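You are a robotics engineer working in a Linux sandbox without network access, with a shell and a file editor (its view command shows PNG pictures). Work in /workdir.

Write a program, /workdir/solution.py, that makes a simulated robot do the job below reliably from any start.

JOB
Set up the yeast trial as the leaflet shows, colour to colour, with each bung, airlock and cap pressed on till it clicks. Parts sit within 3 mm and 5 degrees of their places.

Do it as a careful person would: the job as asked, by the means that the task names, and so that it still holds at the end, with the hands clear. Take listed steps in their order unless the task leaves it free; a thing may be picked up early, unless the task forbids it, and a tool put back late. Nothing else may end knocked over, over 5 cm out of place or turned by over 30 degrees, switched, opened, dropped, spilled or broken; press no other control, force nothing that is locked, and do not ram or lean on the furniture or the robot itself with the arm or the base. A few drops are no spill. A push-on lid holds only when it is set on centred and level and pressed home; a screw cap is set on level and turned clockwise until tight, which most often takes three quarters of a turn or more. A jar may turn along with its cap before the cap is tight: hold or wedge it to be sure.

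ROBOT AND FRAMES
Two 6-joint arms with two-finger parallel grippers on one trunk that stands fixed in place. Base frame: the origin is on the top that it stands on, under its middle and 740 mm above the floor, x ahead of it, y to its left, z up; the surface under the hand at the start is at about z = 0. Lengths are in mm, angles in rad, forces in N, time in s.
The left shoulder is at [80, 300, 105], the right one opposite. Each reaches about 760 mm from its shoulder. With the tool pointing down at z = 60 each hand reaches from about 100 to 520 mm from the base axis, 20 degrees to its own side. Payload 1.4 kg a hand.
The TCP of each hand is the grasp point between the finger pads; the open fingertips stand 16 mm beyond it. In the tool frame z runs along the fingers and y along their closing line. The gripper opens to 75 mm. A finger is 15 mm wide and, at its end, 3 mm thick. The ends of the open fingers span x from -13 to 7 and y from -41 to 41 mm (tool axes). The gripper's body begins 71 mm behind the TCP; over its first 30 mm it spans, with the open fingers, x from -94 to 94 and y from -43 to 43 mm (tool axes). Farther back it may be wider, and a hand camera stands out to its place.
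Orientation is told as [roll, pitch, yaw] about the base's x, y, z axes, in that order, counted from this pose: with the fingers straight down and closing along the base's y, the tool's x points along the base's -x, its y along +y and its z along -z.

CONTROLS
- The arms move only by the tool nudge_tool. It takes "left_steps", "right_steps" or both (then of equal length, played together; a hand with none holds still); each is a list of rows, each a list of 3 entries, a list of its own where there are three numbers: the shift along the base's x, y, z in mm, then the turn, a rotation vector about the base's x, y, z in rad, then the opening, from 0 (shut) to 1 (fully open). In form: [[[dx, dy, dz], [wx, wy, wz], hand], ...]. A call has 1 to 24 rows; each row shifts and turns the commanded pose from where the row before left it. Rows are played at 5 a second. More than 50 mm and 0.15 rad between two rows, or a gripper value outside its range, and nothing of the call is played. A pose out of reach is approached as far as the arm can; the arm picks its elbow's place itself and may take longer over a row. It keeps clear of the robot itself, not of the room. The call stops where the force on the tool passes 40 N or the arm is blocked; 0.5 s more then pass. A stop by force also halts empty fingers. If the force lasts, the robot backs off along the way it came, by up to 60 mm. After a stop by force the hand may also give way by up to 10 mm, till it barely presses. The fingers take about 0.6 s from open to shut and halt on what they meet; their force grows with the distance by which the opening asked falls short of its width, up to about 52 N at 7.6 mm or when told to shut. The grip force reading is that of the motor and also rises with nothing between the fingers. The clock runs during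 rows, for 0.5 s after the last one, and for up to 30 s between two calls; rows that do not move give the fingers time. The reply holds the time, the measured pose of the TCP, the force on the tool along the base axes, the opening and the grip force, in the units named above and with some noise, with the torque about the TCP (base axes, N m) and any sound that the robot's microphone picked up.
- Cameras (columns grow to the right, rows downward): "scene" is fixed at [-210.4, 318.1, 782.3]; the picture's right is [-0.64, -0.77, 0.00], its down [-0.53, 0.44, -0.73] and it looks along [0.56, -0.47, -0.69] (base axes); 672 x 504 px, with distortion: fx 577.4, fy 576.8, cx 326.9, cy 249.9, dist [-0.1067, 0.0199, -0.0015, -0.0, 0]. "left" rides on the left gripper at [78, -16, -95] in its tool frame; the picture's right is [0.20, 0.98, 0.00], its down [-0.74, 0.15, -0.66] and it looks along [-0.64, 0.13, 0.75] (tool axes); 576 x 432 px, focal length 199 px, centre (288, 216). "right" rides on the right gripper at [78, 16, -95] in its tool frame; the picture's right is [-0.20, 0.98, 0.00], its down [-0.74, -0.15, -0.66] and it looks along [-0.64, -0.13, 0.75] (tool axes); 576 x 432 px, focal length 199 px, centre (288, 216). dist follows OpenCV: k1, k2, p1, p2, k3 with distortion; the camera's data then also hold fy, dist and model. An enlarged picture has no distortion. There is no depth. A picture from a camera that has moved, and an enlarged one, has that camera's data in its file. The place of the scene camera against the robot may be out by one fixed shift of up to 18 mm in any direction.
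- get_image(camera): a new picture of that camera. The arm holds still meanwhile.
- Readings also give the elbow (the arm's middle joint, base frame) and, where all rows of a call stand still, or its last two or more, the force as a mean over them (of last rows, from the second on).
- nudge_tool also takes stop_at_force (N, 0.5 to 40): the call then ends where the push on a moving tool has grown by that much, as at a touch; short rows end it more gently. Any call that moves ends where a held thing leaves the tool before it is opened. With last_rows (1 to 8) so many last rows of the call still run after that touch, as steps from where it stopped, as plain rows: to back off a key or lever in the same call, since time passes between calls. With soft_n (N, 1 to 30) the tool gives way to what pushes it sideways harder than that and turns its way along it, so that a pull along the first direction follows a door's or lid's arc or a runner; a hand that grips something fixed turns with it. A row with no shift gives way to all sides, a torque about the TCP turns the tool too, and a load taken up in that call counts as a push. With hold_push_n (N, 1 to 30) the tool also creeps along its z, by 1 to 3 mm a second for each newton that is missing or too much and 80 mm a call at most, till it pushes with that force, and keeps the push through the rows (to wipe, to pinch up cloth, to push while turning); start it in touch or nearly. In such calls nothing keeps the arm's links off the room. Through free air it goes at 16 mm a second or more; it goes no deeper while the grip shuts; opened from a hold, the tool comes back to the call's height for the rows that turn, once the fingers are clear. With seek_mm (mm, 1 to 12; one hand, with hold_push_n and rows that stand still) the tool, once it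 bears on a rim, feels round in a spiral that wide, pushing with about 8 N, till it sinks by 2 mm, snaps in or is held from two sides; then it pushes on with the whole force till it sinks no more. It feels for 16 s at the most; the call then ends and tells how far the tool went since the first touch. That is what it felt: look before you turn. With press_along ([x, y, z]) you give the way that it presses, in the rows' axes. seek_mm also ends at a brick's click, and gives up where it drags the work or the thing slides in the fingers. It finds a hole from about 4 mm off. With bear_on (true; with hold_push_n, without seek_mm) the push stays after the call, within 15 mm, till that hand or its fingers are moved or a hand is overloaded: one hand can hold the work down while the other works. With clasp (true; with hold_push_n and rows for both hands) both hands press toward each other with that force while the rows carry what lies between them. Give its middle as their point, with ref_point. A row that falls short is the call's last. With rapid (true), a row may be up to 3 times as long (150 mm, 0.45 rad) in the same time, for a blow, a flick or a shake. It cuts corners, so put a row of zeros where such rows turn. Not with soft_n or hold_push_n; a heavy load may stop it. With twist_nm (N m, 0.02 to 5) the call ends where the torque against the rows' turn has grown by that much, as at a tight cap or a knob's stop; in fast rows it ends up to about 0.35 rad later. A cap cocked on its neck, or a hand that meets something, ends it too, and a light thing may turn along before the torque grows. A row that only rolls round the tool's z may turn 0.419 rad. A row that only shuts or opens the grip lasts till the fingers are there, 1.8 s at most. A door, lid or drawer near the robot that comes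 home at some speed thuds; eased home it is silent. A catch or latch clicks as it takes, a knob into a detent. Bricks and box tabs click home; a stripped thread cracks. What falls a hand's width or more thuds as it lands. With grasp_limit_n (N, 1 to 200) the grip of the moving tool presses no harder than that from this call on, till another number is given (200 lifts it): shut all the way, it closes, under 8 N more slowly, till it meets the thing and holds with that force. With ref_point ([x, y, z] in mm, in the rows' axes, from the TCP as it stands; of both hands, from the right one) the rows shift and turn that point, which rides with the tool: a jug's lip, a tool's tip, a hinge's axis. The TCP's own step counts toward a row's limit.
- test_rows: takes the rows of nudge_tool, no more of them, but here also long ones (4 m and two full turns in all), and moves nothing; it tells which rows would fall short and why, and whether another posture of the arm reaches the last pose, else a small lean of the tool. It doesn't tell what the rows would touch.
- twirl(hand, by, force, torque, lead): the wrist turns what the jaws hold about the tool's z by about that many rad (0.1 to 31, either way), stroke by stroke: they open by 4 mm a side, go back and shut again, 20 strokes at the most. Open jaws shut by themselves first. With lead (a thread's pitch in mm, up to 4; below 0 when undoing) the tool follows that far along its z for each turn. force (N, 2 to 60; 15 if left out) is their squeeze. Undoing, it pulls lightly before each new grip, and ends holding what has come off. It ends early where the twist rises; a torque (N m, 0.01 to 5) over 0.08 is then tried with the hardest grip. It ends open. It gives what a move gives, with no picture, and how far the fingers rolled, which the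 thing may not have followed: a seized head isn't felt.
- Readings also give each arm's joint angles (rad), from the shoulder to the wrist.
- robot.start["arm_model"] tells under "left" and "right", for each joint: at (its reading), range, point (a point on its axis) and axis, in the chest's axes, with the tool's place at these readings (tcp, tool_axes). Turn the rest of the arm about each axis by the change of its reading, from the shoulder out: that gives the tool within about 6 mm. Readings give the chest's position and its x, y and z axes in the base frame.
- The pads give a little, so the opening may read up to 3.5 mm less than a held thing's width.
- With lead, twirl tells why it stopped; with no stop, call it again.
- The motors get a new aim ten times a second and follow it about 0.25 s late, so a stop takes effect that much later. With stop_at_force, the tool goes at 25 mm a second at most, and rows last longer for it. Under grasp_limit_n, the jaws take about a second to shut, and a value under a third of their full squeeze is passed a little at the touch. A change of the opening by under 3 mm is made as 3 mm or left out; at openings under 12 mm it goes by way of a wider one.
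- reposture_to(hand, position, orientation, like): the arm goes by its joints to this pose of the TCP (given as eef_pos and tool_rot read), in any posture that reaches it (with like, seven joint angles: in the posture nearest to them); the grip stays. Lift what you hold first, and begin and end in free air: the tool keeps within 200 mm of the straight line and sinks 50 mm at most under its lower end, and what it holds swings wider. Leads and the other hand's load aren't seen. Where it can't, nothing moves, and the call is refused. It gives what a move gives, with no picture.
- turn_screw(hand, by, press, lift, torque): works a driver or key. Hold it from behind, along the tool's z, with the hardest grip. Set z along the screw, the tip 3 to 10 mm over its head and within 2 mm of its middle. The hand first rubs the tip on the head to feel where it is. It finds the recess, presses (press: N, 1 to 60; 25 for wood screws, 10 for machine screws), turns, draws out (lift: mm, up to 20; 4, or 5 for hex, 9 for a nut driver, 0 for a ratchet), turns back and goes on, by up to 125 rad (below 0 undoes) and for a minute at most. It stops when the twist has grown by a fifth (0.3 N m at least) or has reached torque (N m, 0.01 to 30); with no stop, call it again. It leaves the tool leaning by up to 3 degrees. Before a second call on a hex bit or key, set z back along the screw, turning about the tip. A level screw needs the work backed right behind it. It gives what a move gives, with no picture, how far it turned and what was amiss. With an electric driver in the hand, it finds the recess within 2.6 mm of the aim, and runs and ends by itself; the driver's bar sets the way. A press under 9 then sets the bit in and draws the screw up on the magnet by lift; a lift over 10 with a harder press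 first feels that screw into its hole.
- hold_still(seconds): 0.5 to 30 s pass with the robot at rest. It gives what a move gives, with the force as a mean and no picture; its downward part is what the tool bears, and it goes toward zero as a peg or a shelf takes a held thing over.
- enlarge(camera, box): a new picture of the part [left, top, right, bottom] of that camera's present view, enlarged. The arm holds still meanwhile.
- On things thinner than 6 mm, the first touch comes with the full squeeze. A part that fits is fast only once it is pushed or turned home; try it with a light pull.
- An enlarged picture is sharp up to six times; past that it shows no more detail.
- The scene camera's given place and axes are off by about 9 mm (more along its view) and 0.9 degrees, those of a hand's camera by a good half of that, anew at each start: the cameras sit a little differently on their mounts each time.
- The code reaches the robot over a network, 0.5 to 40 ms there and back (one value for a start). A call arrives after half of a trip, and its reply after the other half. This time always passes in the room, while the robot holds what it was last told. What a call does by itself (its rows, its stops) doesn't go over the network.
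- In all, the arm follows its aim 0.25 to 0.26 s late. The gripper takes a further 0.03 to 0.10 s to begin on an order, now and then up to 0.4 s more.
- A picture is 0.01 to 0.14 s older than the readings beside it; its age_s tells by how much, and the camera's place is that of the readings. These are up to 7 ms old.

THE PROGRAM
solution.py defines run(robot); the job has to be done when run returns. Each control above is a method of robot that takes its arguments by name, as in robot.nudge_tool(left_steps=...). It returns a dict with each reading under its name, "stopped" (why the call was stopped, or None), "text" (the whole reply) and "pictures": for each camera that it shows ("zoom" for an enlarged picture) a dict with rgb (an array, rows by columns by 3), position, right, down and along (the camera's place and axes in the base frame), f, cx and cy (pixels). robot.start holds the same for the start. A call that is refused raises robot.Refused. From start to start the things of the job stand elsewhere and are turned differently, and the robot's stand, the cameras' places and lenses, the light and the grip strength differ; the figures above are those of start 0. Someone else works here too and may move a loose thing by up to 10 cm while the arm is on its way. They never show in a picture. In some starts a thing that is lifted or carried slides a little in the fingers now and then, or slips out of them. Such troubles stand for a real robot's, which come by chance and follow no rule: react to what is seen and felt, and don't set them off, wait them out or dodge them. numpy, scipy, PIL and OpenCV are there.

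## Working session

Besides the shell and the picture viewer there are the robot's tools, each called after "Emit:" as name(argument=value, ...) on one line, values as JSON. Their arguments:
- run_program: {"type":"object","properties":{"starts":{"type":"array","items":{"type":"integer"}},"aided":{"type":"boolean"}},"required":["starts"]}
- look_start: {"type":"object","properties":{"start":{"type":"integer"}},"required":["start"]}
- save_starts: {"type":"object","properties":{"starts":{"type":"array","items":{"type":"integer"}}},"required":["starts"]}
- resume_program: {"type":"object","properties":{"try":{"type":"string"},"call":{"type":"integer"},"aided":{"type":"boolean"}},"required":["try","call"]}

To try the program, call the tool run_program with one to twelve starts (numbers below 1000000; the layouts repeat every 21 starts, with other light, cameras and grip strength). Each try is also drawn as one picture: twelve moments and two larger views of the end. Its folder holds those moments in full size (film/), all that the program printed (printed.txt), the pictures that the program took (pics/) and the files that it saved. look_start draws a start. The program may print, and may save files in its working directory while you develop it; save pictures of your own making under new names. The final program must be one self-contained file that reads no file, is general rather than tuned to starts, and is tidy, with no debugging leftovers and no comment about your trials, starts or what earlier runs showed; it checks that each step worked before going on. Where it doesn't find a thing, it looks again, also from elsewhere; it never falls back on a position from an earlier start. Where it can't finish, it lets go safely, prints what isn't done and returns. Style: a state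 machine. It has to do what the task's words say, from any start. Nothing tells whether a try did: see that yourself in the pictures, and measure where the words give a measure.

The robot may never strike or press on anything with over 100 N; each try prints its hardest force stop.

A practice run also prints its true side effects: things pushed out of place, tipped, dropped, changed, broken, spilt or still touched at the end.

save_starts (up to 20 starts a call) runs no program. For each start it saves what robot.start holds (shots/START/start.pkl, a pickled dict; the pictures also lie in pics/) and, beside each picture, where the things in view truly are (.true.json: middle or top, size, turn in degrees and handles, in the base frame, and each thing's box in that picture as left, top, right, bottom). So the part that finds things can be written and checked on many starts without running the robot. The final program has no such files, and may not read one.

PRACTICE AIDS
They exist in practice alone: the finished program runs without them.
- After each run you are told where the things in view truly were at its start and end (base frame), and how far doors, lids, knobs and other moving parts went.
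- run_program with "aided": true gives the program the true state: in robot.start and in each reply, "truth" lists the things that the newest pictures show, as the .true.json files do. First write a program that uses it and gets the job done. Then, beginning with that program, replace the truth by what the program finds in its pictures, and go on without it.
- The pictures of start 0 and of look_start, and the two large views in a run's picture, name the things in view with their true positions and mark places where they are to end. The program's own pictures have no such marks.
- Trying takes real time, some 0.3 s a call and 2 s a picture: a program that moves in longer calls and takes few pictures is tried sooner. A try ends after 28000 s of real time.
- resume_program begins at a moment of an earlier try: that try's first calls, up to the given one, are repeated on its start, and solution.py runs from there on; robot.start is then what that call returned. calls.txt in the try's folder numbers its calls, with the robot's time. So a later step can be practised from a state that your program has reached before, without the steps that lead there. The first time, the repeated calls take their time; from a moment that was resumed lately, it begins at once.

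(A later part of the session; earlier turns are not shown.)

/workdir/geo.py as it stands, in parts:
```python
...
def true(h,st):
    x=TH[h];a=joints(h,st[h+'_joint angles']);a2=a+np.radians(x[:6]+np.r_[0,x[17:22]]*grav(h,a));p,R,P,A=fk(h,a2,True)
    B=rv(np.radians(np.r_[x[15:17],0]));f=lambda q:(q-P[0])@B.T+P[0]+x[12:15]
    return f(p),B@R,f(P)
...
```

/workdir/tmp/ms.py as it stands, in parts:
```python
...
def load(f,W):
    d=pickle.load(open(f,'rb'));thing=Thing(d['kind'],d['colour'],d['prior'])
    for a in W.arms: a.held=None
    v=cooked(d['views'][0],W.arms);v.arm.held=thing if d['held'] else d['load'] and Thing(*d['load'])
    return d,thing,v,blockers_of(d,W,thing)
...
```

Emit:
run_program(starts=[4201,4203,4204,4205,4206,4207,4210,4212,4214,4208,4202,4216])

```text
start 4201: the program ran to its end; ended at 1540 s after 1275 calls; force stops 0; side effects: none; picture: runs/047_start4201/film.png
truly, at the start (base frame, mm): red trial bottle middle [516.0, 386.0, 64.0], turned -146.0 degrees; yellow trial bottle middle [497.0, 33.0, 64.0], turned -107.0 degrees; blue trial bottle middle [170.0, 42.0, 64.0], turned 61.0 degrees; red bung middle [423.0, 197.0, 14.0], turned -18.0 degrees; red airlock middle [379.0, -209.0, 17.0], turned -94.0 degrees; red dust cap middle [217.0, -69.0, 8.0], turned 32.0 degrees; yellow bung middle [320.0, 320.0, 14.0], turned 117.0 degrees; yellow airlock middle [226.0, -321.0, 17.0], turned 173.0 degrees; yellow dust cap middle [492.0, -137.0, 8.0], turned -133.0 degrees; blue bung middle [241.0, 343.0, 14.0], turned 56.0 degrees; blue airlock middle [372.0, -285.0, 17.0], turned -60.0 degrees; airlock stand middle [450.0, -290.0, 14.0], turned -90.0 degrees; leaflet middle [650.0, -23.0, 133.0],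 turned -90.0 degrees
truly, at the end (base frame, mm): red trial bottle middle [372.0, 96.0, 72.0], turned 130.0 degrees; yellow trial bottle middle [370.0, 0.0, 72.0], turned -100.0 degrees; blue trial bottle middle [368.0, -94.0, 72.0], turned 17.0 degrees; red bung middle [372.0, 96.0, 136.0], turned -50.0 degrees; red airlock middle [371.0, 96.0, 170.0], turned 46.0 degrees; red dust cap middle [371.0, 97.0, 211.0], turned 38.0 degrees; yellow bung middle [370.0, 0.0, 136.0], turned 80.0 degrees; yellow airlock middle [370.0, 0.0, 170.0], turned 174.0 degrees; yellow dust cap middle [371.0, 0.0, 211.0], turned -138.0 degrees; blue bung middle [368.0, -94.0, 136.0], turned 17.0 degrees; blue airlock middle [368.0, -94.0, 170.0], turned 129.0 degrees; blue dust cap middle [206.0, 2.0, 8.0], turned -5.0 degrees
LINE_UP: the blue airlock is not to be seen
LINE_UP: the blue airlock is not to be seen
LINE_UP: the blue airlock is not to be seen
LINE_UP: the blue airlock is not to be seen
LINE_UP: the blue airlock is not to be seen
APPROACH: the blue cap is not where it was
LINE_UP: the blue airlock is not to be seen
LINE_UP: the blue airlock is not to be seen
LINE_UP: the blue airlock is not to be seen
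LINE_UP: the blue airlock is not to be seen
Not in place: blue cap

start 4203: the program ran to its end; ended at 1019 s after 818 calls; force stops 0; side effects: none; picture: runs/047_start4203/film.png
truly, at the start (base frame, mm): red trial bottle middle [417.0, 229.0, 64.0], turned 53.0 degrees; yellow trial bottle middle [455.0, 90.0, 64.0], turned -70.0 degrees; blue trial bottle middle [488.0, -45.0, 64.0], turned -136.0 degrees; red bung middle [379.0, 82.0, 14.0], turned -85.0 degrees; red airlock middle [326.0, -544.0, 17.0], turned -5.0 degrees; red dust cap middle [320.0, -609.0, 8.0], turned -32.0 degrees; yellow bung middle [279.0, 16.0, 14.0], turned 68.0 degrees; yellow airlock middle [239.0, -278.0, 17.0], turned -39.0 degrees; yellow dust cap middle [263.0, -128.0, 8.0], turned 2.0 degrees; blue bung middle [267.0, 104.0, 14.0], turned 108.0 degrees; blue airlock middle [457.0, -283.0, 17.0], turned 110.0 degrees; blue dust cap middle [501.0, -165.0, 8.0], turned -131.0 degrees; airlock stand middle [450.0, -490.0, 14.0], turned -90.0 degrees; leaflet middle [658.0, -305.0, 133.0], turned -87.0 degrees
truly, at the end (base frame, mm): red trial bottle middle [370.0, -104.0, 72.0], turned -63.0 degrees; yellow trial bottle middle [369.0, -200.0, 72.0], turned -101.0 degrees; blue trial bottle middle [370.0, -294.0, 72.0], turned -86.0 degrees; red bung middle [370.0, -104.0, 136.0], turned -153.0 degrees; red airlock middle [370.0, -104.0, 170.0], turned -157.0 degrees; red dust cap middle [370.0, -104.0, 211.0], turned 43.0 degrees; yellow bung middle [369.0, -200.0, 136.0], turned -11.0 degrees; yellow airlock middle [369.0, -200.0, 170.0], turned 172.0 degrees; yellow dust cap middle [369.0, -200.0, 211.0], turned 37.0 degrees; blue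 bung middle [370.0, -294.0, 136.0], turned 4.0 degrees; blue airlock middle [370.0, -294.0, 170.0], turned -140.0 degrees; blue dust cap middle [370.0, -294.0, 211.0], turned -101.0 degrees
CARRY: the right arm was stopped on its way
APPROACH: the blue cap is not where it was
The yeast trial is set up.

start 4204: the program ran to its end; ended at 1020 s after 825 calls; force stops 0; side effects: none; picture: runs/047_start4204/film.png
truly, at the start (base frame, mm): red trial bottle middle [473.0, 71.0, 64.0], turned 106.0 degrees; yellow trial bottle middle [254.0, -142.0, 64.0], turned -173.0 degrees; blue trial bottle middle [587.0, 127.0, 64.0], turned 90.0 degrees; red bung middle [280.0, 86.0, 14.0], turned -132.0 degrees; red airlock middle [358.0, -511.0, 17.0], turned -36.0 degrees; red dust cap middle [592.0, -502.0, 8.0], turned 40.0 degrees; yellow bung middle [260.0, -303.0, 14.0], turned -50.0 degrees; yellow airlock middle [264.0, -406.0, 17.0], turned -106.0 degrees; yellow dust cap middle [380.0, -407.0, 8.0], turned -58.0 degrees; blue bung middle [507.0, -153.0, 14.0], turned 39.0 degrees; blue airlock middle [482.0, -318.0, 17.0], turned -34.0 degrees; blue dust cap middle [218.0, -608.0, 8.0], turned 121.0 degrees; airlock stand middle [450.0, -490.0, 14.0], turned -90.0 degrees; leaflet middle [674.0, -200.0, 133.0], turned -90.0 degrees
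truly, at the end (base frame, mm): red trial bottle middle [371.0, -104.0, 72.0], turned 44.0 degrees; yellow trial bottle middle [370.0, -201.0, 72.0], turned 63.0 degrees; blue trial bottle middle [370.0, -294.0, 72.0], turned 27.0 degrees; red bung middle [371.0, -104.0, 136.0], turned 134.0 degrees; red airlock middle [371.0, -104.0, 170.0], turned 148.0 degrees; red dust cap middle [371.0, -104.0, 211.0], turned 81.0 degrees; yellow bung middle [370.0, -201.0, 136.0], turned 153.0 degrees; yellow airlock middle [370.0, -201.0, 170.0], turned 157.0 degrees; yellow dust cap middle [370.0, -201.0, 211.0], turned -20.0 degrees; blue bung middle [370.0, -294.0, 136.0], turned -63.0 degrees; blue airlock middle [370.0, -294.0, 170.0], turned -124.0 degrees; blue dust cap middle [370.0, -294.0, 211.0], turned -125.0 degrees; airlock stand middle [450.0, -490.0, 14.0], turned -90.0 degrees
The yeast trial is set up.

start 4205: the program ran to its end; ended at 1029 s after 860 calls; force stops 0; side effects: none; picture: runs/047_start4205/film.png
truly, at the start (base frame, mm): red trial bottle middle [242.0, 81.0, 64.0], turned -156.0 degrees; yellow trial bottle middle [276.0, -174.0, 64.0], turned -104.0 degrees; blue trial bottle middle [494.0, -267.0, 64.0], turned 122.0 degrees; red bung middle [506.0, -44.0, 14.0], turned -30.0 degrees; red airlock middle [382.0, -431.0, 17.0], turned -131.0 degrees; red dust cap middle [306.0, -539.0, 8.0], turned -110.0 degrees; yellow bung middle [532.0, 193.0, 14.0], turned 109.0 degrees; yellow airlock middle [266.0, -626.0, 17.0], turned 3.0 degrees; yellow dust cap middle [543.0, -469.0, 8.0], turned 6.0 degrees; blue bung middle [414.0, 66.0, 14.0], turned 160.0 degrees; blue airlock middle [239.0, -410.0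, 17.0], turned 16.0 degrees; blue dust cap middle [194.0, -213.0, 8.0], turned -83.0 degrees; airlock stand middle [450.0, -490.0, 14.0], turned -90.0 degrees
truly, at the end (base frame, mm): red trial bottle middle [369.0, -106.0, 72.0], turned 115.0 degrees; yellow trial bottle middle [369.0, -202.0, 72.0], turned -134.0 degrees; blue trial bottle middle [371.0, -294.0, 72.0], turned 76.0 degrees; red bung middle [369.0, -106.0, 136.0], turned -65.0 degrees; red airlock middle [369.0, -106.0, 170.0], turned -176.0 degrees; red dust cap middle [368.0, -106.0, 211.0], turned -97.0 degrees; yellow bung middle [369.0, -202.0, 136.0], turned -134.0 degrees; yellow airlock middle [369.0, -202.0, 170.0], turned -140.0 degrees; yellow dust cap middle [369.0, -202.0, 211.0], turned 19.0 degrees; blue bung middle [371.0, -294.0, 136.0], turned -14.0 degrees; blue airlock middle [371.0, -294.0, 170.0], turned -143.0 degrees; blue dust cap middle [371.0, -294.0, 211.0], turned -61.0 degrees; airlock stand middle [450.0, -490.0, 14.0], turned -90.0 degrees
APPROACH: the yellow bung is not where it was
The yeast trial is set up.

start 4206: the program ran to its end; ended at 908 s after 718 calls; force stops 0; side effects: none; picture: runs/047_start4206/film.png
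truly, at the start (base frame, mm): red trial bottle middle [380.0, 233.0, 64.0], turned -47.0 degrees; yellow trial bottle middle [489.0, -40.0, 64.0], turned 38.0 degrees; blue trial bottle middle [285.0, -210.0, 64.0], turned -128.0 degrees; red bung middle [293.0, 156.0, 14.0], turned -103.0 degrees; red airlock middle [472.0, -157.0, 17.0], turned -73.0 degrees; red dust cap middle [443.0, -360.0, 8.0], turned -112.0 degrees; yellow bung middle [268.0, 53.0, 14.0], turned -156.0 degrees; yellow airlock middle [476.0, -230.0, 17.0], turned 132.0 degrees; yellow dust cap middle [509.0, -306.0, 8.0], turned -106.0 degrees; blue bung middle [168.0, 24.0, 14.0], turned 111.0 degrees; blue airlock middle [349.0, -634.0, 17.0], turned -65.0 degrees; blue dust cap middle [300.0, -445.0, 8.0], turned -63.0 degrees; airlock stand middle [450.0, -490.0, 14.0], turned -90.0 degrees; leaflet middle [666.0, -93.0, 133.0], turned -85.0 degrees
truly, at the end (base frame, mm): red trial bottle middle [369.0, -104.0, 72.0], turned -93.0 degrees; yellow trial bottle middle [370.0, -198.0, 72.0], turned 15.0 degrees; blue trial bottle middle [372.0, -293.0, 72.0], turned 168.0 degrees; red bung middle [369.0, -104.0, 136.0], turned 177.0 degrees; red airlock middle [369.0, -104.0, 170.0], turned 167.0 degrees; red dust cap middle [369.0, -104.0, 211.0], turned -5.0 degrees; yellow bung middle [370.0, -198.0, 136.0], turned 105.0 degrees; yellow airlock middle [370.0, -198.0, 170.0], turned -121.0 degrees; yellow dust cap middle [370.0, -198.0, 211.0], turned -119.0 degrees; blue bung middle [372.0, -293.0, 136.0], turned -12.0 degrees; blue airlock middle [372.0, -293.0, 170.0], turned -120.0 degrees; blue dust cap middle [372.0, -293.0, 211.0], turned 16.0 degrees
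The yeast trial is set up.

start 4207: the program ran to its end; ended at 986 s after 829 calls; force stops 1, the hardest at 40 N; side effects: none; picture: runs/047_start4207/film.png
truly, at the start (base frame, mm): red trial bottle middle [283.0, 92.0, 64.0], turned -55.0 degrees; yellow trial bottle middle [577.0, 169.0, 64.0], turned -106.0 degrees; blue trial bottle middle [478.0, -13.0, 64.0], turned -9.0 degrees; red bung middle [583.0, 81.0, 14.0], turned -158.0 degrees; red airlock middle [224.0, -328.0, 17.0], turned -113.0 degrees; red dust cap middle [498.0, -630.0, 8.0], turned 2.0 degrees; yellow bung middle [255.0, -175.0, 14.0], turned 75.0 degrees; yellow airlock middle [161.0, -453.0, 17.0], turned -104.0 degrees; yellow dust cap middle [269.0, -365.0, 8.0], turned 69.0 degrees; blue bung middle [422.0, 110.0, 14.0], turned 40.0 degrees; blue airlock middle [360.0, -480.0, 17.0], turned -128.0 degrees; blue dust cap middle [534.0, -504.0, 8.0], turned 139.0 degrees; airlock stand middle [450.0, -490.0, 14.0], turned -90.0 degrees; leaflet middle [671.0, -238.0, 133.0], turned -89.0 degrees
truly, at the end (base frame, mm): red trial bottle middle [369.0, -106.0, 72.0], turned 157.0 degrees; yellow trial bottle middle [371.0, -201.0, 72.0], turned 146.0 degrees; blue trial bottle middle [372.0, -296.0, 72.0], turned -39.0 degrees; red bung middle [369.0, -106.0, 136.0], turned 67.0 degrees; red airlock middle [369.0, -107.0, 170.0], turned 169.0 degrees; red dust cap middle [368.0, -107.0, 211.0], turned 48.0 degrees; yellow bung middle [371.0, -201.0, 136.0], turned -35.0 degrees; yellow airlock middle [371.0, -201.0, 170.0], turned 171.0 degrees; yellow dust cap middle [371.0, -201.0, 211.0], turned 42.0 degrees; blue bung middle [372.0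, -296.0, 136.0], turned -39.0 degrees; blue airlock middle [372.0, -296.0, 170.0], turned 145.0 degrees; blue dust cap middle [372.0, -296.0, 211.0], turned 161.0 degrees; airlock stand middle [450.0, -490.0, 14.0], turned -90.0 degrees
APPROACH: the blue bung is not where it was
The yeast trial is set up.

start 4210: the program ran to its end; ended at 971 s after 800 calls; force stops 0; side effects: none; picture: runs/047_start4210/film.png
truly, at the start (base frame, mm): red trial bottle middle [491.0, -70.0, 64.0], turned -23.0 degrees; yellow trial bottle middle [407.0, 65.0, 64.0], turned 142.0 degrees; blue trial bottle middle [209.0, -161.0, 64.0], turned -105.0 degrees; red bung middle [363.0, 197.0, 14.0], turned 11.0 degrees; red airlock middle [302.0, -344.0, 17.0], turned 115.0 degrees; red dust cap middle [309.0, -559.0, 8.0], turned 111.0 degrees; yellow bung middle [511.0, -150.0, 14.0], turned 45.0 degrees; yellow airlock middle [397.0, -663.0, 17.0], turned 85.0 degrees; yellow dust cap middle [201.0, -243.0, 8.0], turned 40.0 degrees; blue bung middle [484.0, 60.0, 14.0], turned 14.0 degrees; blue airlock middle [536.0, -469.0, 17.0], turned -107.0 degrees; blue dust cap middle [165.0, -376.0, 8.0], turned 36.0 degrees; airlock stand middle [450.0, -490.0, 14.0], turned -90.0 degrees
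truly, at the end (base frame, mm): red trial bottle middle [369.0, -103.0, 72.0], turned -39.0 degrees; yellow trial bottle middle [369.0, -199.0, 72.0], turned 3.0 degrees; blue trial bottle middle [371.0, -295.0, 72.0], turned -158.0 degrees; red airlock middle [369.0, -103.0, 170.0], turned 170.0 degrees; red dust cap middle [369.0, -103.0, 211.0], turned 148.0 degrees; yellow bung middle [369.0, -199.0, 136.0], turned -87.0 degrees; yellow airlock middle [369.0, -199.0, 170.0], turned 155.0 degrees; yellow dust cap middle [369.0, -199.0, 211.0], turned 103.0 degrees; blue airlock middle [371.0, -295.0, 170.0], turned 156.0 degrees; blue dust cap middle [371.0, -294.0, 211.0], turned -12.0 degrees
The yeast trial is set up.

start 4212: the program ran to its end; ended at 1000 s after 832 calls; force stops 0; side effects: none; picture: runs/047_start4212/film.png
truly, at the start (base frame, mm): red trial bottle middle [331.0, 31.0, 64.0], turned -38.0 degrees; yellow trial bottle middle [480.0, -86.0, 64.0], turned 168.0 degrees; blue trial bottle middle [304.0, 136.0, 64.0], turned -135.0 degrees; red bung middle [254.0, -40.0, 14.0], turned 5.0 degrees; red airlock middle [343.0, -649.0, 17.0], turned 17.0 degrees; red dust cap middle [471.0, -287.0, 8.0], turned -90.0 degrees; yellow bung middle [251.0, -356.0, 14.0], turned 16.0 degrees; yellow airlock middle [365.0, -438.0, 17.0], turned 46.0 degrees; yellow dust cap middle [532.0, -444.0, 8.0], turned -54.0 degrees; blue bung middle [190.0, 57.0, 14.0], turned 60.0 degrees; blue airlock middle [173.0, -524.0, 17.0], turned -59.0 degrees; blue dust cap middle [460.0, -348.0, 8.0], turned -10.0 degrees; airlock stand middle [450.0, -490.0, 14.0], turned -90.0 degrees; leaflet middle [650.0, -168.0, 133.0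], turned -91.0 degrees
truly, at the end (base frame, mm): red trial bottle middle [370.0, -104.0, 72.0], turned -169.0 degrees; yellow trial bottle middle [370.0, -199.0, 72.0], turned 129.0 degrees; blue trial bottle middle [371.0, -294.0, 72.0], turned 122.0 degrees; red bung middle [370.0, -103.0, 136.0], turned -169.0 degrees; red airlock middle [370.0, -103.0, 170.0], turned -170.0 degrees; red dust cap middle [370.0, -103.0, 211.0], turned -158.0 degrees; yellow bung middle [370.0, -199.0, 136.0], turned -51.0 degrees; yellow airlock middle [370.0, -198.0, 170.0], turned -122.0 degrees; yellow dust cap middle [370.0, -198.0, 211.0], turned -18.0 degrees; blue bung middle [371.0, -294.0, 136.0], turned -58.0 degrees; blue airlock middle [371.0, -294.0, 170.0], turned -112.0 degrees; blue dust cap middle [371.0, -294.0, 211.0], turned -16.0 degrees
The yeast trial is set up.

start 4214: the program ran to its end; ended at 1131 s after 938 calls; force stops 0; side effects: none; picture: runs/047_start4214/film.png
truly, at the start (base frame, mm): red trial bottle middle [296.0, -161.0, 64.0], turned 119.0 degrees; yellow trial bottle middle [655.0, 77.0, 64.0], turned 174.0 degrees; blue trial bottle middle [534.0, 64.0, 64.0], turned 16.0 degrees; red bung middle [249.0, 87.0, 14.0], turned -175.0 degrees; red airlock middle [517.0, -496.0, 17.0], turned 91.0 degrees; red dust cap middle [383.0, -691.0, 8.0], turned -47.0 degrees; yellow bung middle [368.0, 51.0, 14.0], turned -174.0 degrees; yellow airlock middle [203.0, -571.0, 17.0], turned 147.0 degrees; blue bung middle [391.0, 172.0, 14.0], turned 131.0 degrees; blue airlock middle [228.0, -286.0, 17.0], turned 118.0 degrees; blue dust cap middle [492.0, -248.0, 8.0], turned 13.0 degrees; airlock stand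 middle [450.0, -490.0, 14.0], turned -90.0 degrees; leaflet middle [657.0, -204.0, 133.0], turned -85.0 degrees
truly, at the end (base frame, mm): red trial bottle middle [369.0, -106.0, 72.0], turned 83.0 degrees; yellow trial bottle middle [369.0, -200.0, 72.0], turned -168.0 degrees; blue trial bottle middle [372.0, -296.0, 72.0], turned 162.0 degrees; red bung middle [369.0, -106.0, 136.0], turned 83.0 degrees; red airlock middle [369.0, -106.0, 170.0], turned 174.0 degrees; red dust cap middle [369.0, -106.0, 211.0], turned 72.0 degrees; yellow bung middle [369.0, -200.0, 136.0], turned 102.0 degrees; yellow airlock middle [369.0, -200.0, 170.0], turned 157.0 degrees; yellow dust cap middle [369.0, -200.0, 211.0], turned 156.0 degrees; blue bung middle [372.0, -296.0, 136.0], turned -108.0 degrees; blue airlock middle [371.0, -296.0, 170.0], turned -135.0 degrees; blue dust cap middle [371.0, -295.0, 211.0], turned -49.0 degrees; airlock stand middle [450.0, -490.0, 14.0], turned -90.0 degrees
LIFT: the red cap did not come away
The yeast trial is set up.

start 4208: the program ran to its end; ended at 1188 s after 919 calls; force stops 0; side effects: none; picture: runs/047_start4208/film.png
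truly, at the start (base frame, mm): red trial bottle middle [164.0, 26.0, 64.0], turned -115.0 degrees; yellow trial bottle middle [-3.0, 165.0, 64.0], turned -108.0 degrees; blue trial bottle middle [357.0, -39.0, 64.0], turned 169.0 degrees; red bung middle [80.0, -75.0, 14.0], turned -41.0 degrees; red airlock middle [498.0, 200.0, 17.0], turned 139.0 degrees; red dust cap middle [755.0, 243.0, 8.0], turned -24.0 degrees; yellow bung middle [250.0, -140.0, 14.0], turned 160.0 degrees; yellow airlock middle [716.0, -58.0, 17.0], turned 124.0 degrees; yellow dust cap middle [473.0, -41.0, 8.0], turned -65.0 degrees; blue bung middle [333.0, 226.0, 14.0], turned 130.0 degrees; blue airlock middle [415.0, -131.0, 17.0], turned -22.0 degrees; blue dust cap middle [572.0, -34.0, 8.0], turned -148.0 degrees; leaflet middle [403.0, 374.0, 133.0], turned 1.0 degrees; airlock stand middle [690.0, 150.0, 14.0], turned 0.0 degrees
truly, at the end (base frame, mm): red trial bottle middle [304.0, 69.0, 72.0], turned -179.0 degrees; yellow trial bottle middle [401.0, 69.0, 72.0], turned 143.0 degrees; blue trial bottle middle [494.0, 69.0, 72.0], turned 94.0 degrees; red bung middle [304.0, 69.0, 136.0], turned -179.0 degrees; red airlock middle [304.0, 70.0, 170.0], turned 162.0 degrees; red dust cap middle [304.0, 70.0, 211.0], turned -119.0 degrees; yellow bung middle [401.0, 69.0, 136.0], turned 143.0 degrees; yellow airlock middle [401.0, 69.0, 170.0], turned -117.0 degrees; yellow dust cap middle [401.0, 69.0, 211.0], turned -90.0 degrees; blue bung middle [494.0, 69.0, 136.0], turned 4.0 degrees; blue airlock middle [494.0, 69.0, 170.0], turned 95.0 degrees; blue dust cap middle [494.0, 70.0, 211.0], turned -91.0 degrees; leaflet middle [403.0, 374.0, 133.0], turned 1.0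 degrees
CARRY: the yellow airlock cannot be put there the way it is held
The yeast trial is set up.

start 4202: the program ran to its end; ended at 1039 s after 873 calls; force stops 0; side effects: none; picture: runs/047_start4202/film.png
truly, at the start (base frame, mm): red trial bottle middle [456.0, -10.0, 64.0], turned -45.0 degrees; yellow trial bottle middle [250.0, -185.0, 64.0], turned 119.0 degrees; blue trial bottle middle [214.0, -46.0, 64.0], turned 63.0 degrees; red bung middle [326.0, 342.0, 14.0], turned -154.0 degrees; red airlock middle [196.0, -400.0, 17.0], turned -99.0 degrees; red dust cap middle [574.0, -419.0, 8.0], turned 177.0 degrees; yellow bung middle [151.0, 36.0, 14.0], turned 180.0 degrees; yellow airlock middle [517.0, -249.0, 17.0], turned -86.0 degrees; yellow dust cap middle [341.0, -312.0, 8.0], turned 80.0 degrees; blue bung middle [456.0, 152.0, 14.0], turned -135.0 degrees; blue airlock middle [489.0, -135.0, 17.0], turned 29.0 degrees; blue dust cap middle [317.0, -436.0, 8.0], turned 72.0 degrees; airlock stand middle [450.0, -390.0, 14.0], turned -90.0 degrees; leaflet middle [676.0, -121.0, 133.0], turned -90.0 degrees
truly, at the end (base frame, mm): red trial bottle middle [372.0, -5.0, 72.0], turned -107.0 degrees; yellow trial bottle middle [370.0, -100.0, 72.0], turned 102.0 degrees; blue trial bottle middle [372.0, -197.0, 72.0], turned -138.0 degrees; red airlock middle [371.0, -5.0, 170.0], turned -174.0 degrees; red dust cap middle [371.0, -5.0, 211.0], turned -123.0 degrees; yellow bung middle [370.0, -100.0, 136.0], turned 102.0 degrees; yellow airlock middle [369.0, -100.0, 170.0], turned 177.0 degrees; yellow dust cap middle [369.0, -100.0, 211.0], turned 37.0 degrees; blue bung middle [372.0, -197.0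, 136.0], turned 42.0 degrees; blue airlock middle [372.0, -196.0, 170.0], turned -175.0 degrees; blue dust cap middle [372.0, -196.0, 211.0], turned 54.0 degrees
The yeast trial is set up.

start 4216: the program ran to its end; ended at 1113 s after 867 calls; force stops 0; side effects: none; picture: runs/047_start4216/film.png
truly, at the start (base frame, mm): red trial bottle middle [342.0, 35.0, 64.0], turned 129.0 degrees; yellow trial bottle middle [495.0, -104.0, 64.0], turned -126.0 degrees; blue trial bottle middle [399.0, 141.0, 64.0], turned -30.0 degrees; red bung middle [231.0, -128.0, 14.0], turned -173.0 degrees; red airlock middle [511.0, -320.0, 17.0], turned 72.0 degrees; red dust cap middle [317.0, -533.0, 8.0], turned 109.0 degrees; yellow bung middle [214.0, 76.0, 14.0], turned -39.0 degrees; yellow airlock middle [487.0, -196.0, 17.0], turned -9.0 degrees; yellow dust cap middle [590.0, -504.0, 8.0], turned 94.0 degrees; blue bung middle [531.0, 21.0, 14.0], turned -149.0 degrees; blue airlock middle [531.0, -478.0, 17.0], turned 88.0 degrees; blue dust cap middle [302.0, -207.0, 8.0], turned 63.0 degrees; airlock stand middle [450.0, -490.0, 14.0], turned -90.0 degrees; leaflet middle [674.0, -200.0, 133.0], turned -90.0 degrees
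truly, at the end (base frame, mm): red trial bottle middle [369.0, -103.0, 72.0], turned 100.0 degrees; yellow trial bottle middle [370.0, -202.0, 72.0], turned 135.0 degrees; blue trial bottle middle [370.0, -294.0, 72.0], turned -141.0 degrees; red bung middle [369.0, -103.0, 136.0], turned 100.0 degrees; red airlock middle [369.0, -103.0, 170.0], turned 179.0 degrees; red dust cap middle [369.0, -103.0, 211.0], turned -108.0 degrees; yellow bung middle [370.0, -201.0, 136.0], turned -135.0 degrees; yellow airlock middle [369.0, -201.0, 170.0], turned -153.0 degrees; yellow dust cap middle [369.0, -201.0, 211.0], turned 107.0 degrees; blue bung middle [370.0, -294.0, 136.0], turned 129.0 degrees; blue airlock middle [371.0, -294.0, 170.0], turned 137.0 degrees; blue dust cap middle [371.0, -294.0, 211.0], turned 84.0 degrees; airlock stand middle [450.0, -490.0, 14.0], turned -90.0 degrees
LIFT: the yellow bung did not come away
RECOVER: the yellow bung is not between the fingers
The yeast trial is set up.
```

```bash
cd /workdir; ls runs/047_start4201/pics | wc -l; ls runs/047_start4201/pics | tail -130 | grep png | tr '\n' ' '; cat zm; python3 -c "
import json;d=json.load(open('shots/0/pics/000_scene.true.json'));print(json.dumps(d)[:1500])"
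```

```text
536
694_zoom.png 704_zoom.png 712_zoom.png 715_zoom.png 723_zoom.png 728_zoom.png 733_zoom.png 736_zoom.png 739_zoom.png 740_zoom.png 743_zoom.png 755_zoom.png 760_zoom.png 763_zoom.png 773_zoom.png 778_zoom.png 783_zoom.png 786_zoom.png 789_zoom.png 792_zoom.png 795_zoom.png 801_zoom.png 809_zoom.png 814_zoom.png 817_zoom.png 823_zoom.png 828_zoom.png 833_zoom.png 836_zoom.png 839_zoom.png 843_zoom.png 846_zoom.png 851_zoom.png 859_zoom.png 864_zoom.png 867_zoom.png 875_zoom.png 880_zoom.png 885_zoom.png 888_zoom.png 892_zoom.png 895_zoom.png 898_zoom.png 903_zoom.png 911_zoom.png 916_zoom.png 919_zoom.png 929_zoom.png 934_zoom.png 939_zoom.png 942_zoom.png 946_zoom.png 949_zoom.png 952_zoom.png 955_zoom.png 963_zoom.png 968_zoom.png 971_zoom.png 979_zoom.png 982_zoom.png 987_zoom.png 990_zoom.png 993_zoom.png 996_zoom.png 999_zoom.png #!/usr/bin/env python3
import sys,glob,cv2,numpy as np,re
d=sys.argv[1];a,b=map(int,sys.argv[2].split('-'));w=int(sys.argv[3]) if len(sys.argv)>3 else 240
fs=sorted((int(f.split('/')[-1].split('_')[0]),f) for f in glob.glob(f'/workdir/runs/{d}/pics/*.png'))
ims=[]
for n,f in fs:
    if a<=n<=b:
        im=cv2.resize(cv2.imread(f),(w,w*3//4),interpolation=cv2.INTER_AREA);cv2.putText(im,f.split('/')[-1][:-4],(2,12),0,.45,(0,255,255),1);ims.append(im)
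k=1440//w
while len(ims)%k: ims.append(ims[0]*0)
cv2.imwrite('/workdir/tmp/mo.png',np.vstack([np.hstack(ims[i:i+k]) for i in range(0,len(ims),k)]))
{"time_s": 0.0, "things": [{"name": "red trial bottle", "centre": [459.0, -103.0, 64.0], "size": [56.0, 56.0, 128.0], "yaw": -155.0, "tilt": 0, "foot_top_z": [0.0, 128.0], "box": [260, 198, 292, 262]}, {"name": "yellow trial bottle", "centre": [185.0, -106.0, 64.0], "size": [56.0, 56.0, 128.0], "yaw": 137.0, "tilt": 0, "foot_top_z": [0.0, 128.0], "box": [356, 283, 393, 354]}, {"name": "blue trial bottle", "centre": [488.0, 103.0, 64.0], "size": [56.0, 56.0, 128.0], "yaw": 128.0, "tilt": 0, "foot_top_z": [0.0, 128.0], "box": [152, 237, 191, 305]}, {"name": "red bung", "centre": [247.0, 100.0, 14.0], "size": [38.0, 38.0, 28.0], "yaw": 168.0, "tilt": 0, "foot_top_z": [0.0, 28.0], "box": [236, 361, 261, 388]}, {"name": "red airlock", "centre": [212.0, -272.0, 17.0], "size": [34.0, 34.0, 88.0], "yaw": -2.0, "tilt": 90, "foot_top_z": [0.0, 34.0], "box": [412, 267, 455, 304]}, {"name": "red dust cap", "centre": [480.0, -287.0, 8.0], "size": [41.0, 41.0, 16.0], "yaw": -167.0, "tilt": 0, "foot_top_z": [0.0, 16.0], "box": [333, 200, 353, 218]}, {"name": "yellow bung", "centre": [656.0, 113.0, 14.0], "size": [38.0, 38.0, 28.0], "yaw": -74.0, "tilt": 0, "foot_top_z": [0.0, 28.0], "box": [118, 231, 140, 252]}, {"name": "yellow airlock", "centre": [251.0, -398.0, 17.0], "size": [34.0, 34.0, 88.0], "yaw": -98.0, "tilt": 90, "foot_top_z": [0.0, 34.0], "box": [437, 231, 478, 258]}, {"name": "yellow dust cap", "centre": [516.0, -564.0, 8.0], "size": [41.0, 41.0, 16.0], "yaw": 90.0, "tilt": 0, 
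```

View /workdir/runs/047_start4201/film.png

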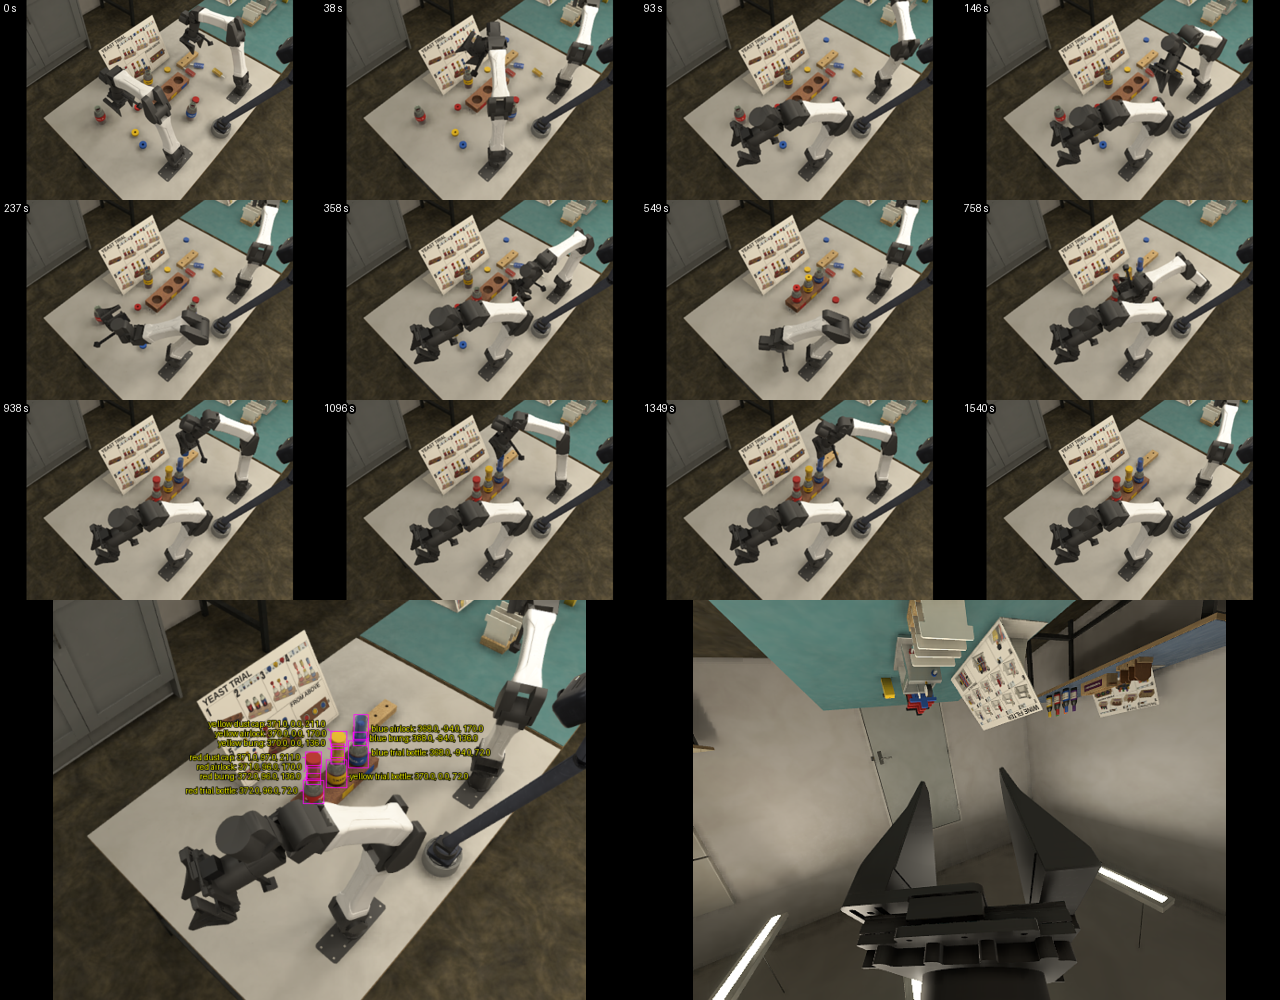

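```bash
cd /workdir && ./zm 047_start4201 755-905 240
```

```text
(no output)
```

View /workdir/tmp/mo.png

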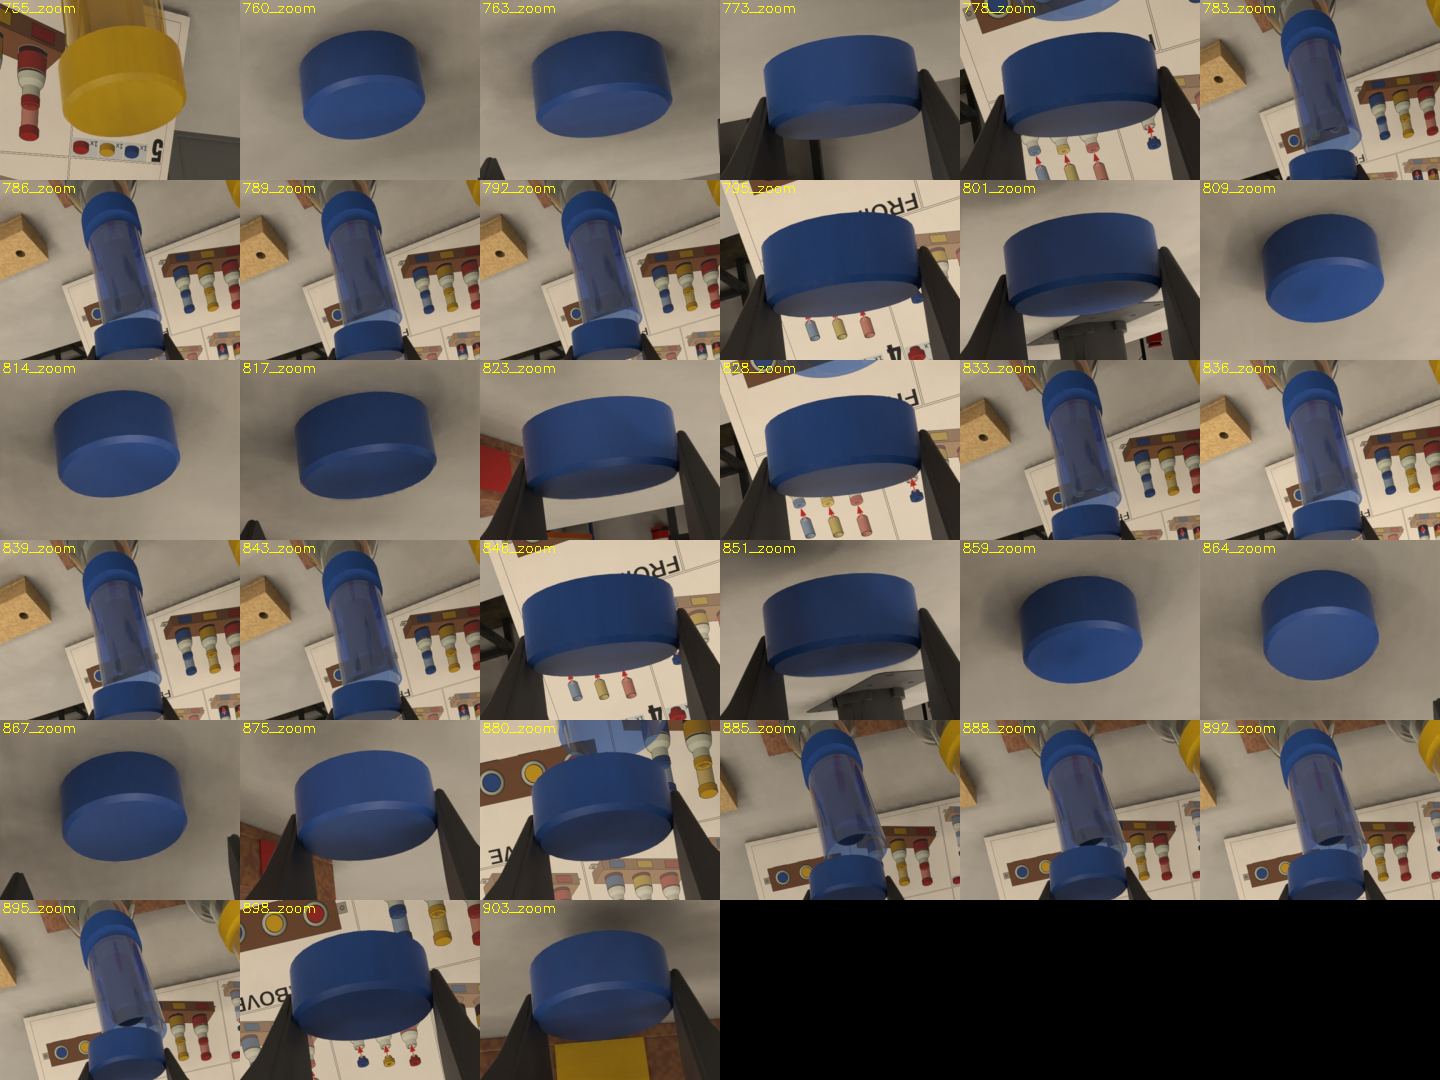

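```bash
cd /workdir && cat m/d_view.py; cat tmp/replay.py
```

```text
# ---------------------------------------------------------------- pictures

# hue from, hue to (degrees) and least saturation, once the table is made grey
TINTS = {'red': (-15, 10.5, 0.36), 'yellow': (40, 62, 0.38), 'blue': (205, 240, 0.3),
         'cork': (10.5, 31, 0.25), 'wood': (27, 44, 0.22)}
WIDE = dict(f=199.1, cx=288.0, cy=216.0, rgb=np.zeros((432, 576, 3), np.uint8))


def sample(image, pixels):
    """Values of an image at places whose pixel centres lie at half numbers."""
    grid = (pixels - 0.5).astype(np.float32)
    return cv2.remap(image, grid[..., 0], grid[..., 1], cv2.INTER_LINEAR,
                     borderMode=cv2.BORDER_REPLICATE).astype(float)


class View:
    """A picture of a hand's camera, with the posture in which it was taken."""

    def __init__(self, arm, picture, other=None):
        self.arm, self.rgb = arm, picture['rgb']
        self.focal, self.centre = picture['f'], np.array([picture['cx'], picture['cy']])
        self.size = np.array(self.rgb.shape[1::-1])
        self.reading, self.opening = arm.reading, arm.width
        self.reported = camera_pose(picture) if 'along' in picture else arm.reading @ arm.mount
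        self.other = (other, other.angles, other.width) if other else None
        self.slack, self.backlash = np.zeros(6), BACKLASH * arm.heading
        self.features, self.matches = None, {}
        self.place()

    def place(self):
        """Works out where the camera was, by the arm's present calibration."""
        self.angles = self.arm.motor_angles(self.reported @ inverse(self.arm.mount)) - self.backlash
        self.pose = self.arm.camera(self.angles + self.slack)
        self.eye, self.cache = self.pose[:3, 3], {}

    def project(self, points):
        local = (points - self.eye) @ self.pose[:3, :3]
        depth = np.maximum(local[..., 2], 1.0)
        return local[..., :2] / depth[..., None] * self.focal + self.centre, depth

    def rays(self, pixels):
        flat = (pixels - self.centre) / self.focal
        return unit(np.c_[flat, np.ones(len(flat))] @ self.pose[:3, :3].T)

    def hidden(self):
        """The pixels that the robot's own arms cover."""
        if 'hidden' not in self.cache:
            mask = np.zeros(self.rgb.shape[:2], np.uint8)
            for arm, angles, opening in filter(None, [(self.arm, self.angles, self.opening),
                                                      self.other]):
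                centres, radii = arm.balls(angles, opening)
                pixels, depth = self.project(centres)
                stretch = length(centres - self.eye) / depth
                for k in np.nonzero((depth > radii + 8) & (stretch < 2.5))[0]:
                    size = (radii[k] + 2) * self.focal / depth[k] * np.sqrt(stretch[k])
                    cv2.circle(mask, pixels[k].astype(int).tolist(), int(size), 1, -1)
            self.cache['hidden'] = cv2.morphologyEx(mask, cv2.MORPH_CLOSE, np.ones((9, 9)))
        return self.cache['hidden']

    def shows(self, points, border=3, past_hand=True):
        pixels, depth = self.project(points)
        seen = (depth > 20) & (pixels > border).all(-1) & (pixels < self.size - border).all(-1)
        if past_hand:
            x, y = np.clip(pixels, 0, self.size - 1).astype(int).T
            seen &= self.hidden()[y, x].T == 0
        return seen

    def tinted(self, tint):
        """The pixels of one of the TINTS."""
        if tint not in self.cache:
            balanced = cv2.GaussianBlur(self.rgb, (0, 0), 0.7) / self.arm.white
            hue, saturation, value = cv2.split(
                cv2.cvtColor(balanced.astype(np.float32), cv2.COLOR_RGB2HSV))
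            hue[hue > 300] -= 360
            strong = value * saturation > 12
            for name, (low, high, least) in TINTS.items():
                self.cache[name] = np.packbits((hue >= low) & (hue < high) & (saturation > least)
                                               & strong, axis=1)
        return np.unpackbits(self.cache[tint], axis=1)


def table_white(views):
    """The colour that a camera gives to the table, the largest bright thing in its pictures."""
    pixels = np.vstack([view.rgb[::4, ::4].reshape(-1, 3) for view in views]).astype(float)
    pixels = pixels[pixels.max(1) < 245]
    bright = pixels[pixels.min(1) > np.percentile(pixels.min(1), 80)]
    return np.median(bright / bright.mean(1, keepdims=True), 0)


def outline(thing, pose, view):
    """Points round the coloured part of a thing as a view sees it, and the way out at each."""
    polygons = []
    for piece in thing.shape.coloured:
        points = apply(pose, piece)
        if thing.kind == 'bottle':
            facing = ((apply(inverse(pose), view.eye) - piece[:48]) * piece[:48])[:, :2].sum(1) > 0
            arc = np.roll(np.arange(48), -np.argmin(facing))
            order = np.r_[arc[facing[arc]], 48 + arc[facing[arc]][::-1]]
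        else:
            order = cv2.convexHull(view.project(points)[0].astype(np.float32), returnPoints=False)
        polygons.append(points[order.ravel()])
    flats = [view.project(polygon)[0] for polygon in polygons]
    points, normals = np.zeros((0, 3)), np.zeros((0, 2))
    for polygon, flat in zip(polygons, flats):
        if len(flat) < 3:
            continue
        sides = np.roll(flat, -1, 0) - flat
        run = np.r_[0, np.cumsum(length(sides))]
        along = np.linspace(0, run[-1], int(np.clip(run[-1] / 2, 12, 160)), endpoint=False)
        side = np.searchsorted(run, along, 'right') - 1
        share = ((along - run[side]) / length(sides)[side])[:, None]
        spots = polygon[side] * (1 - share) + np.roll(polygon, -1, 0)[side] * share
        sense = np.sign(cv2.contourArea(flat.astype(np.float32), oriented=True))
        outside = np.ones(len(spots), bool)
        for rival in (each.astype(np.float32) for each in flats if each is not flat):
            outside &= [cv2.pointPolygonTest(rival, pixel, True) < -0.5
                        for pixel in view.project(spots)[0].tolist()]
        points = np.vstack([points, spots[outside]])
        normals = np.vstack([normals, sense * unit(sides[side, ::-1] * (1, -1))[outside]])
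    return points, normals


def find_edges(view, tint, pixels, normals, reach):
    """How far along each normal the tint ends, in pixels; NaN where it does not."""
    step = max(0.5, reach / 12)
    offsets = step * np.arange(-int(reach / step) - 5, int(reach / step) + 6)
    probes = pixels[:, None] + offsets[:, None] * normals[:, None]
    inside, rgb = sample(view.tinted(tint) * np.uint8(255), probes) / 255, sample(view.rgb, probes)
    contrast = np.pad(length(rgb[:, 2:] - rgb[:, :-2]), ((0, 0), (1, 1)))
    ends = ((inside[:, :-10] + inside[:, 2:-8]) * (2 - inside[:, 8:-2] - inside[:, 10:])) / 4
    worth = (ends > 0.45) * ends * contrast[:, 5:-5] * (1 - 0.4 * np.abs(offsets[5:-5]) / reach)
    near = worth.argmax(1)[:, None] + np.arange(2, 9)
    weights = np.take_along_axis(contrast, near, 1) ** 2 + 1e-6
    return np.where(worth.max(1) > 3, (offsets[near] * weights).sum(1) / weights.sum(1), np.nan)


def fit(thing, views, spread, reaches=(6, 3, 1.5, 1), pose=None):
    """Moves a thing's outline onto the edges in the views.

    spread is how far its middle may be off along, and about, the base's axes; reaches are how far
    edges are sought in each round. Gives the pose and the share of the outline that was found.
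    """
    start = (thing.pose if pose is None else pose) @ shift(0, 0, thing.shape.middle)
    middle, stiffness = start, np.diag(np.maximum(spread, 1e-5) ** -2.0)
    for reach in reaches:
        pose = middle @ shift(0, 0, -thing.shape.middle)
        normal, pull = stiffness, -stiffness @ difference(start, middle)
        found = sought = 0.0
        for view in views:
            points, normals = outline(thing, pose, view)
            seen = view.shows(points)
            if seen.sum() < 8:
                continue
            pixels, depth = view.project(points[seen])
            normals, scale = normals[seen], view.focal / depth.mean()
            offsets = find_edges(view, thing.colour, pixels, normals, max(1.5, reach * scale))
            share = seen.mean() / seen.sum()
            found += share * (np.abs(offsets) < max(0.8, 0.7 * scale)).sum()
            sought += share * seen.sum()
            inward = -(normals * (pixels - view.centre)).sum(1) / view.focal
            by_shift = np.c_[normals, inward] @ view.pose[:3, :3].T * (view.focal / depth)[:, None]
            slopes = np.c_[by_shift, np.cross(points[seen] - middle[:3, 3], by_shift)]
            weights = np.nan_to_num(1 / (1 + (offsets / max(0.5, reach * scale / 3)) ** 2) ** 2)
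            weights *= 30 * share / max(0.3, 0.1 * scale) ** 2
            normal = normal + slopes.T @ (slopes * weights[:, None])
            pull = pull + slopes.T @ (np.nan_to_num(offsets) * weights)
        middle = moved(middle, np.linalg.solve(normal, pull))
        middle = respun(middle, start) if thing.kind in KINDS else middle
    return middle @ shift(0, 0, -thing.shape.middle), found / max(sought, 0.5)

# rebuild the survey of a final-build run from its pictures
from w import *
from p1 import desc
from PIL import Image
run,s=sys.argv[1:3]
st=pickle.load(open(f'shots/{s}/start.pkl','rb'))
class R: start=st
import lib
lib.log=lambda *a:print(*[str(x)[:150] for x in a])
rig=Rig(R());S=Survey(rig);W=rig.world
files=[f for f in sorted(glob.glob(f'runs/{run}/pics/*.json')) if not f.split('/')[-1].startswith('000') and f.endswith(('left.json','right.json'))]
for a in rig.arms: a.angles=a.rest.copy();a.reading=a.motor_pose(a.rest)
def add(fs):
    for f in fs:
        P=json.load(open(f));P['rgb']=np.array(Image.open(f[:-4]+'png').convert('RGB'));a=rig.arms['right' in f.split('/')[-1]]
        a.reading=camera_pose(P)@inverse(a.mount);S.views.append(View(a,P,W.other(a)))
add(files[:24]);S.find(S.calibrate())
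add(files[24:44]);S.find(S.calibrate())
W.wells=find_wells(W.things['cork rack'],S.views,W.things.values());W.doubt=0
for t in W.things.values(): print(t,ctr(t),t.pose[:3,2].round(2))
class J: world=W;rig=rig
save_state(J,f'runs/{run}/state.pkl')
```

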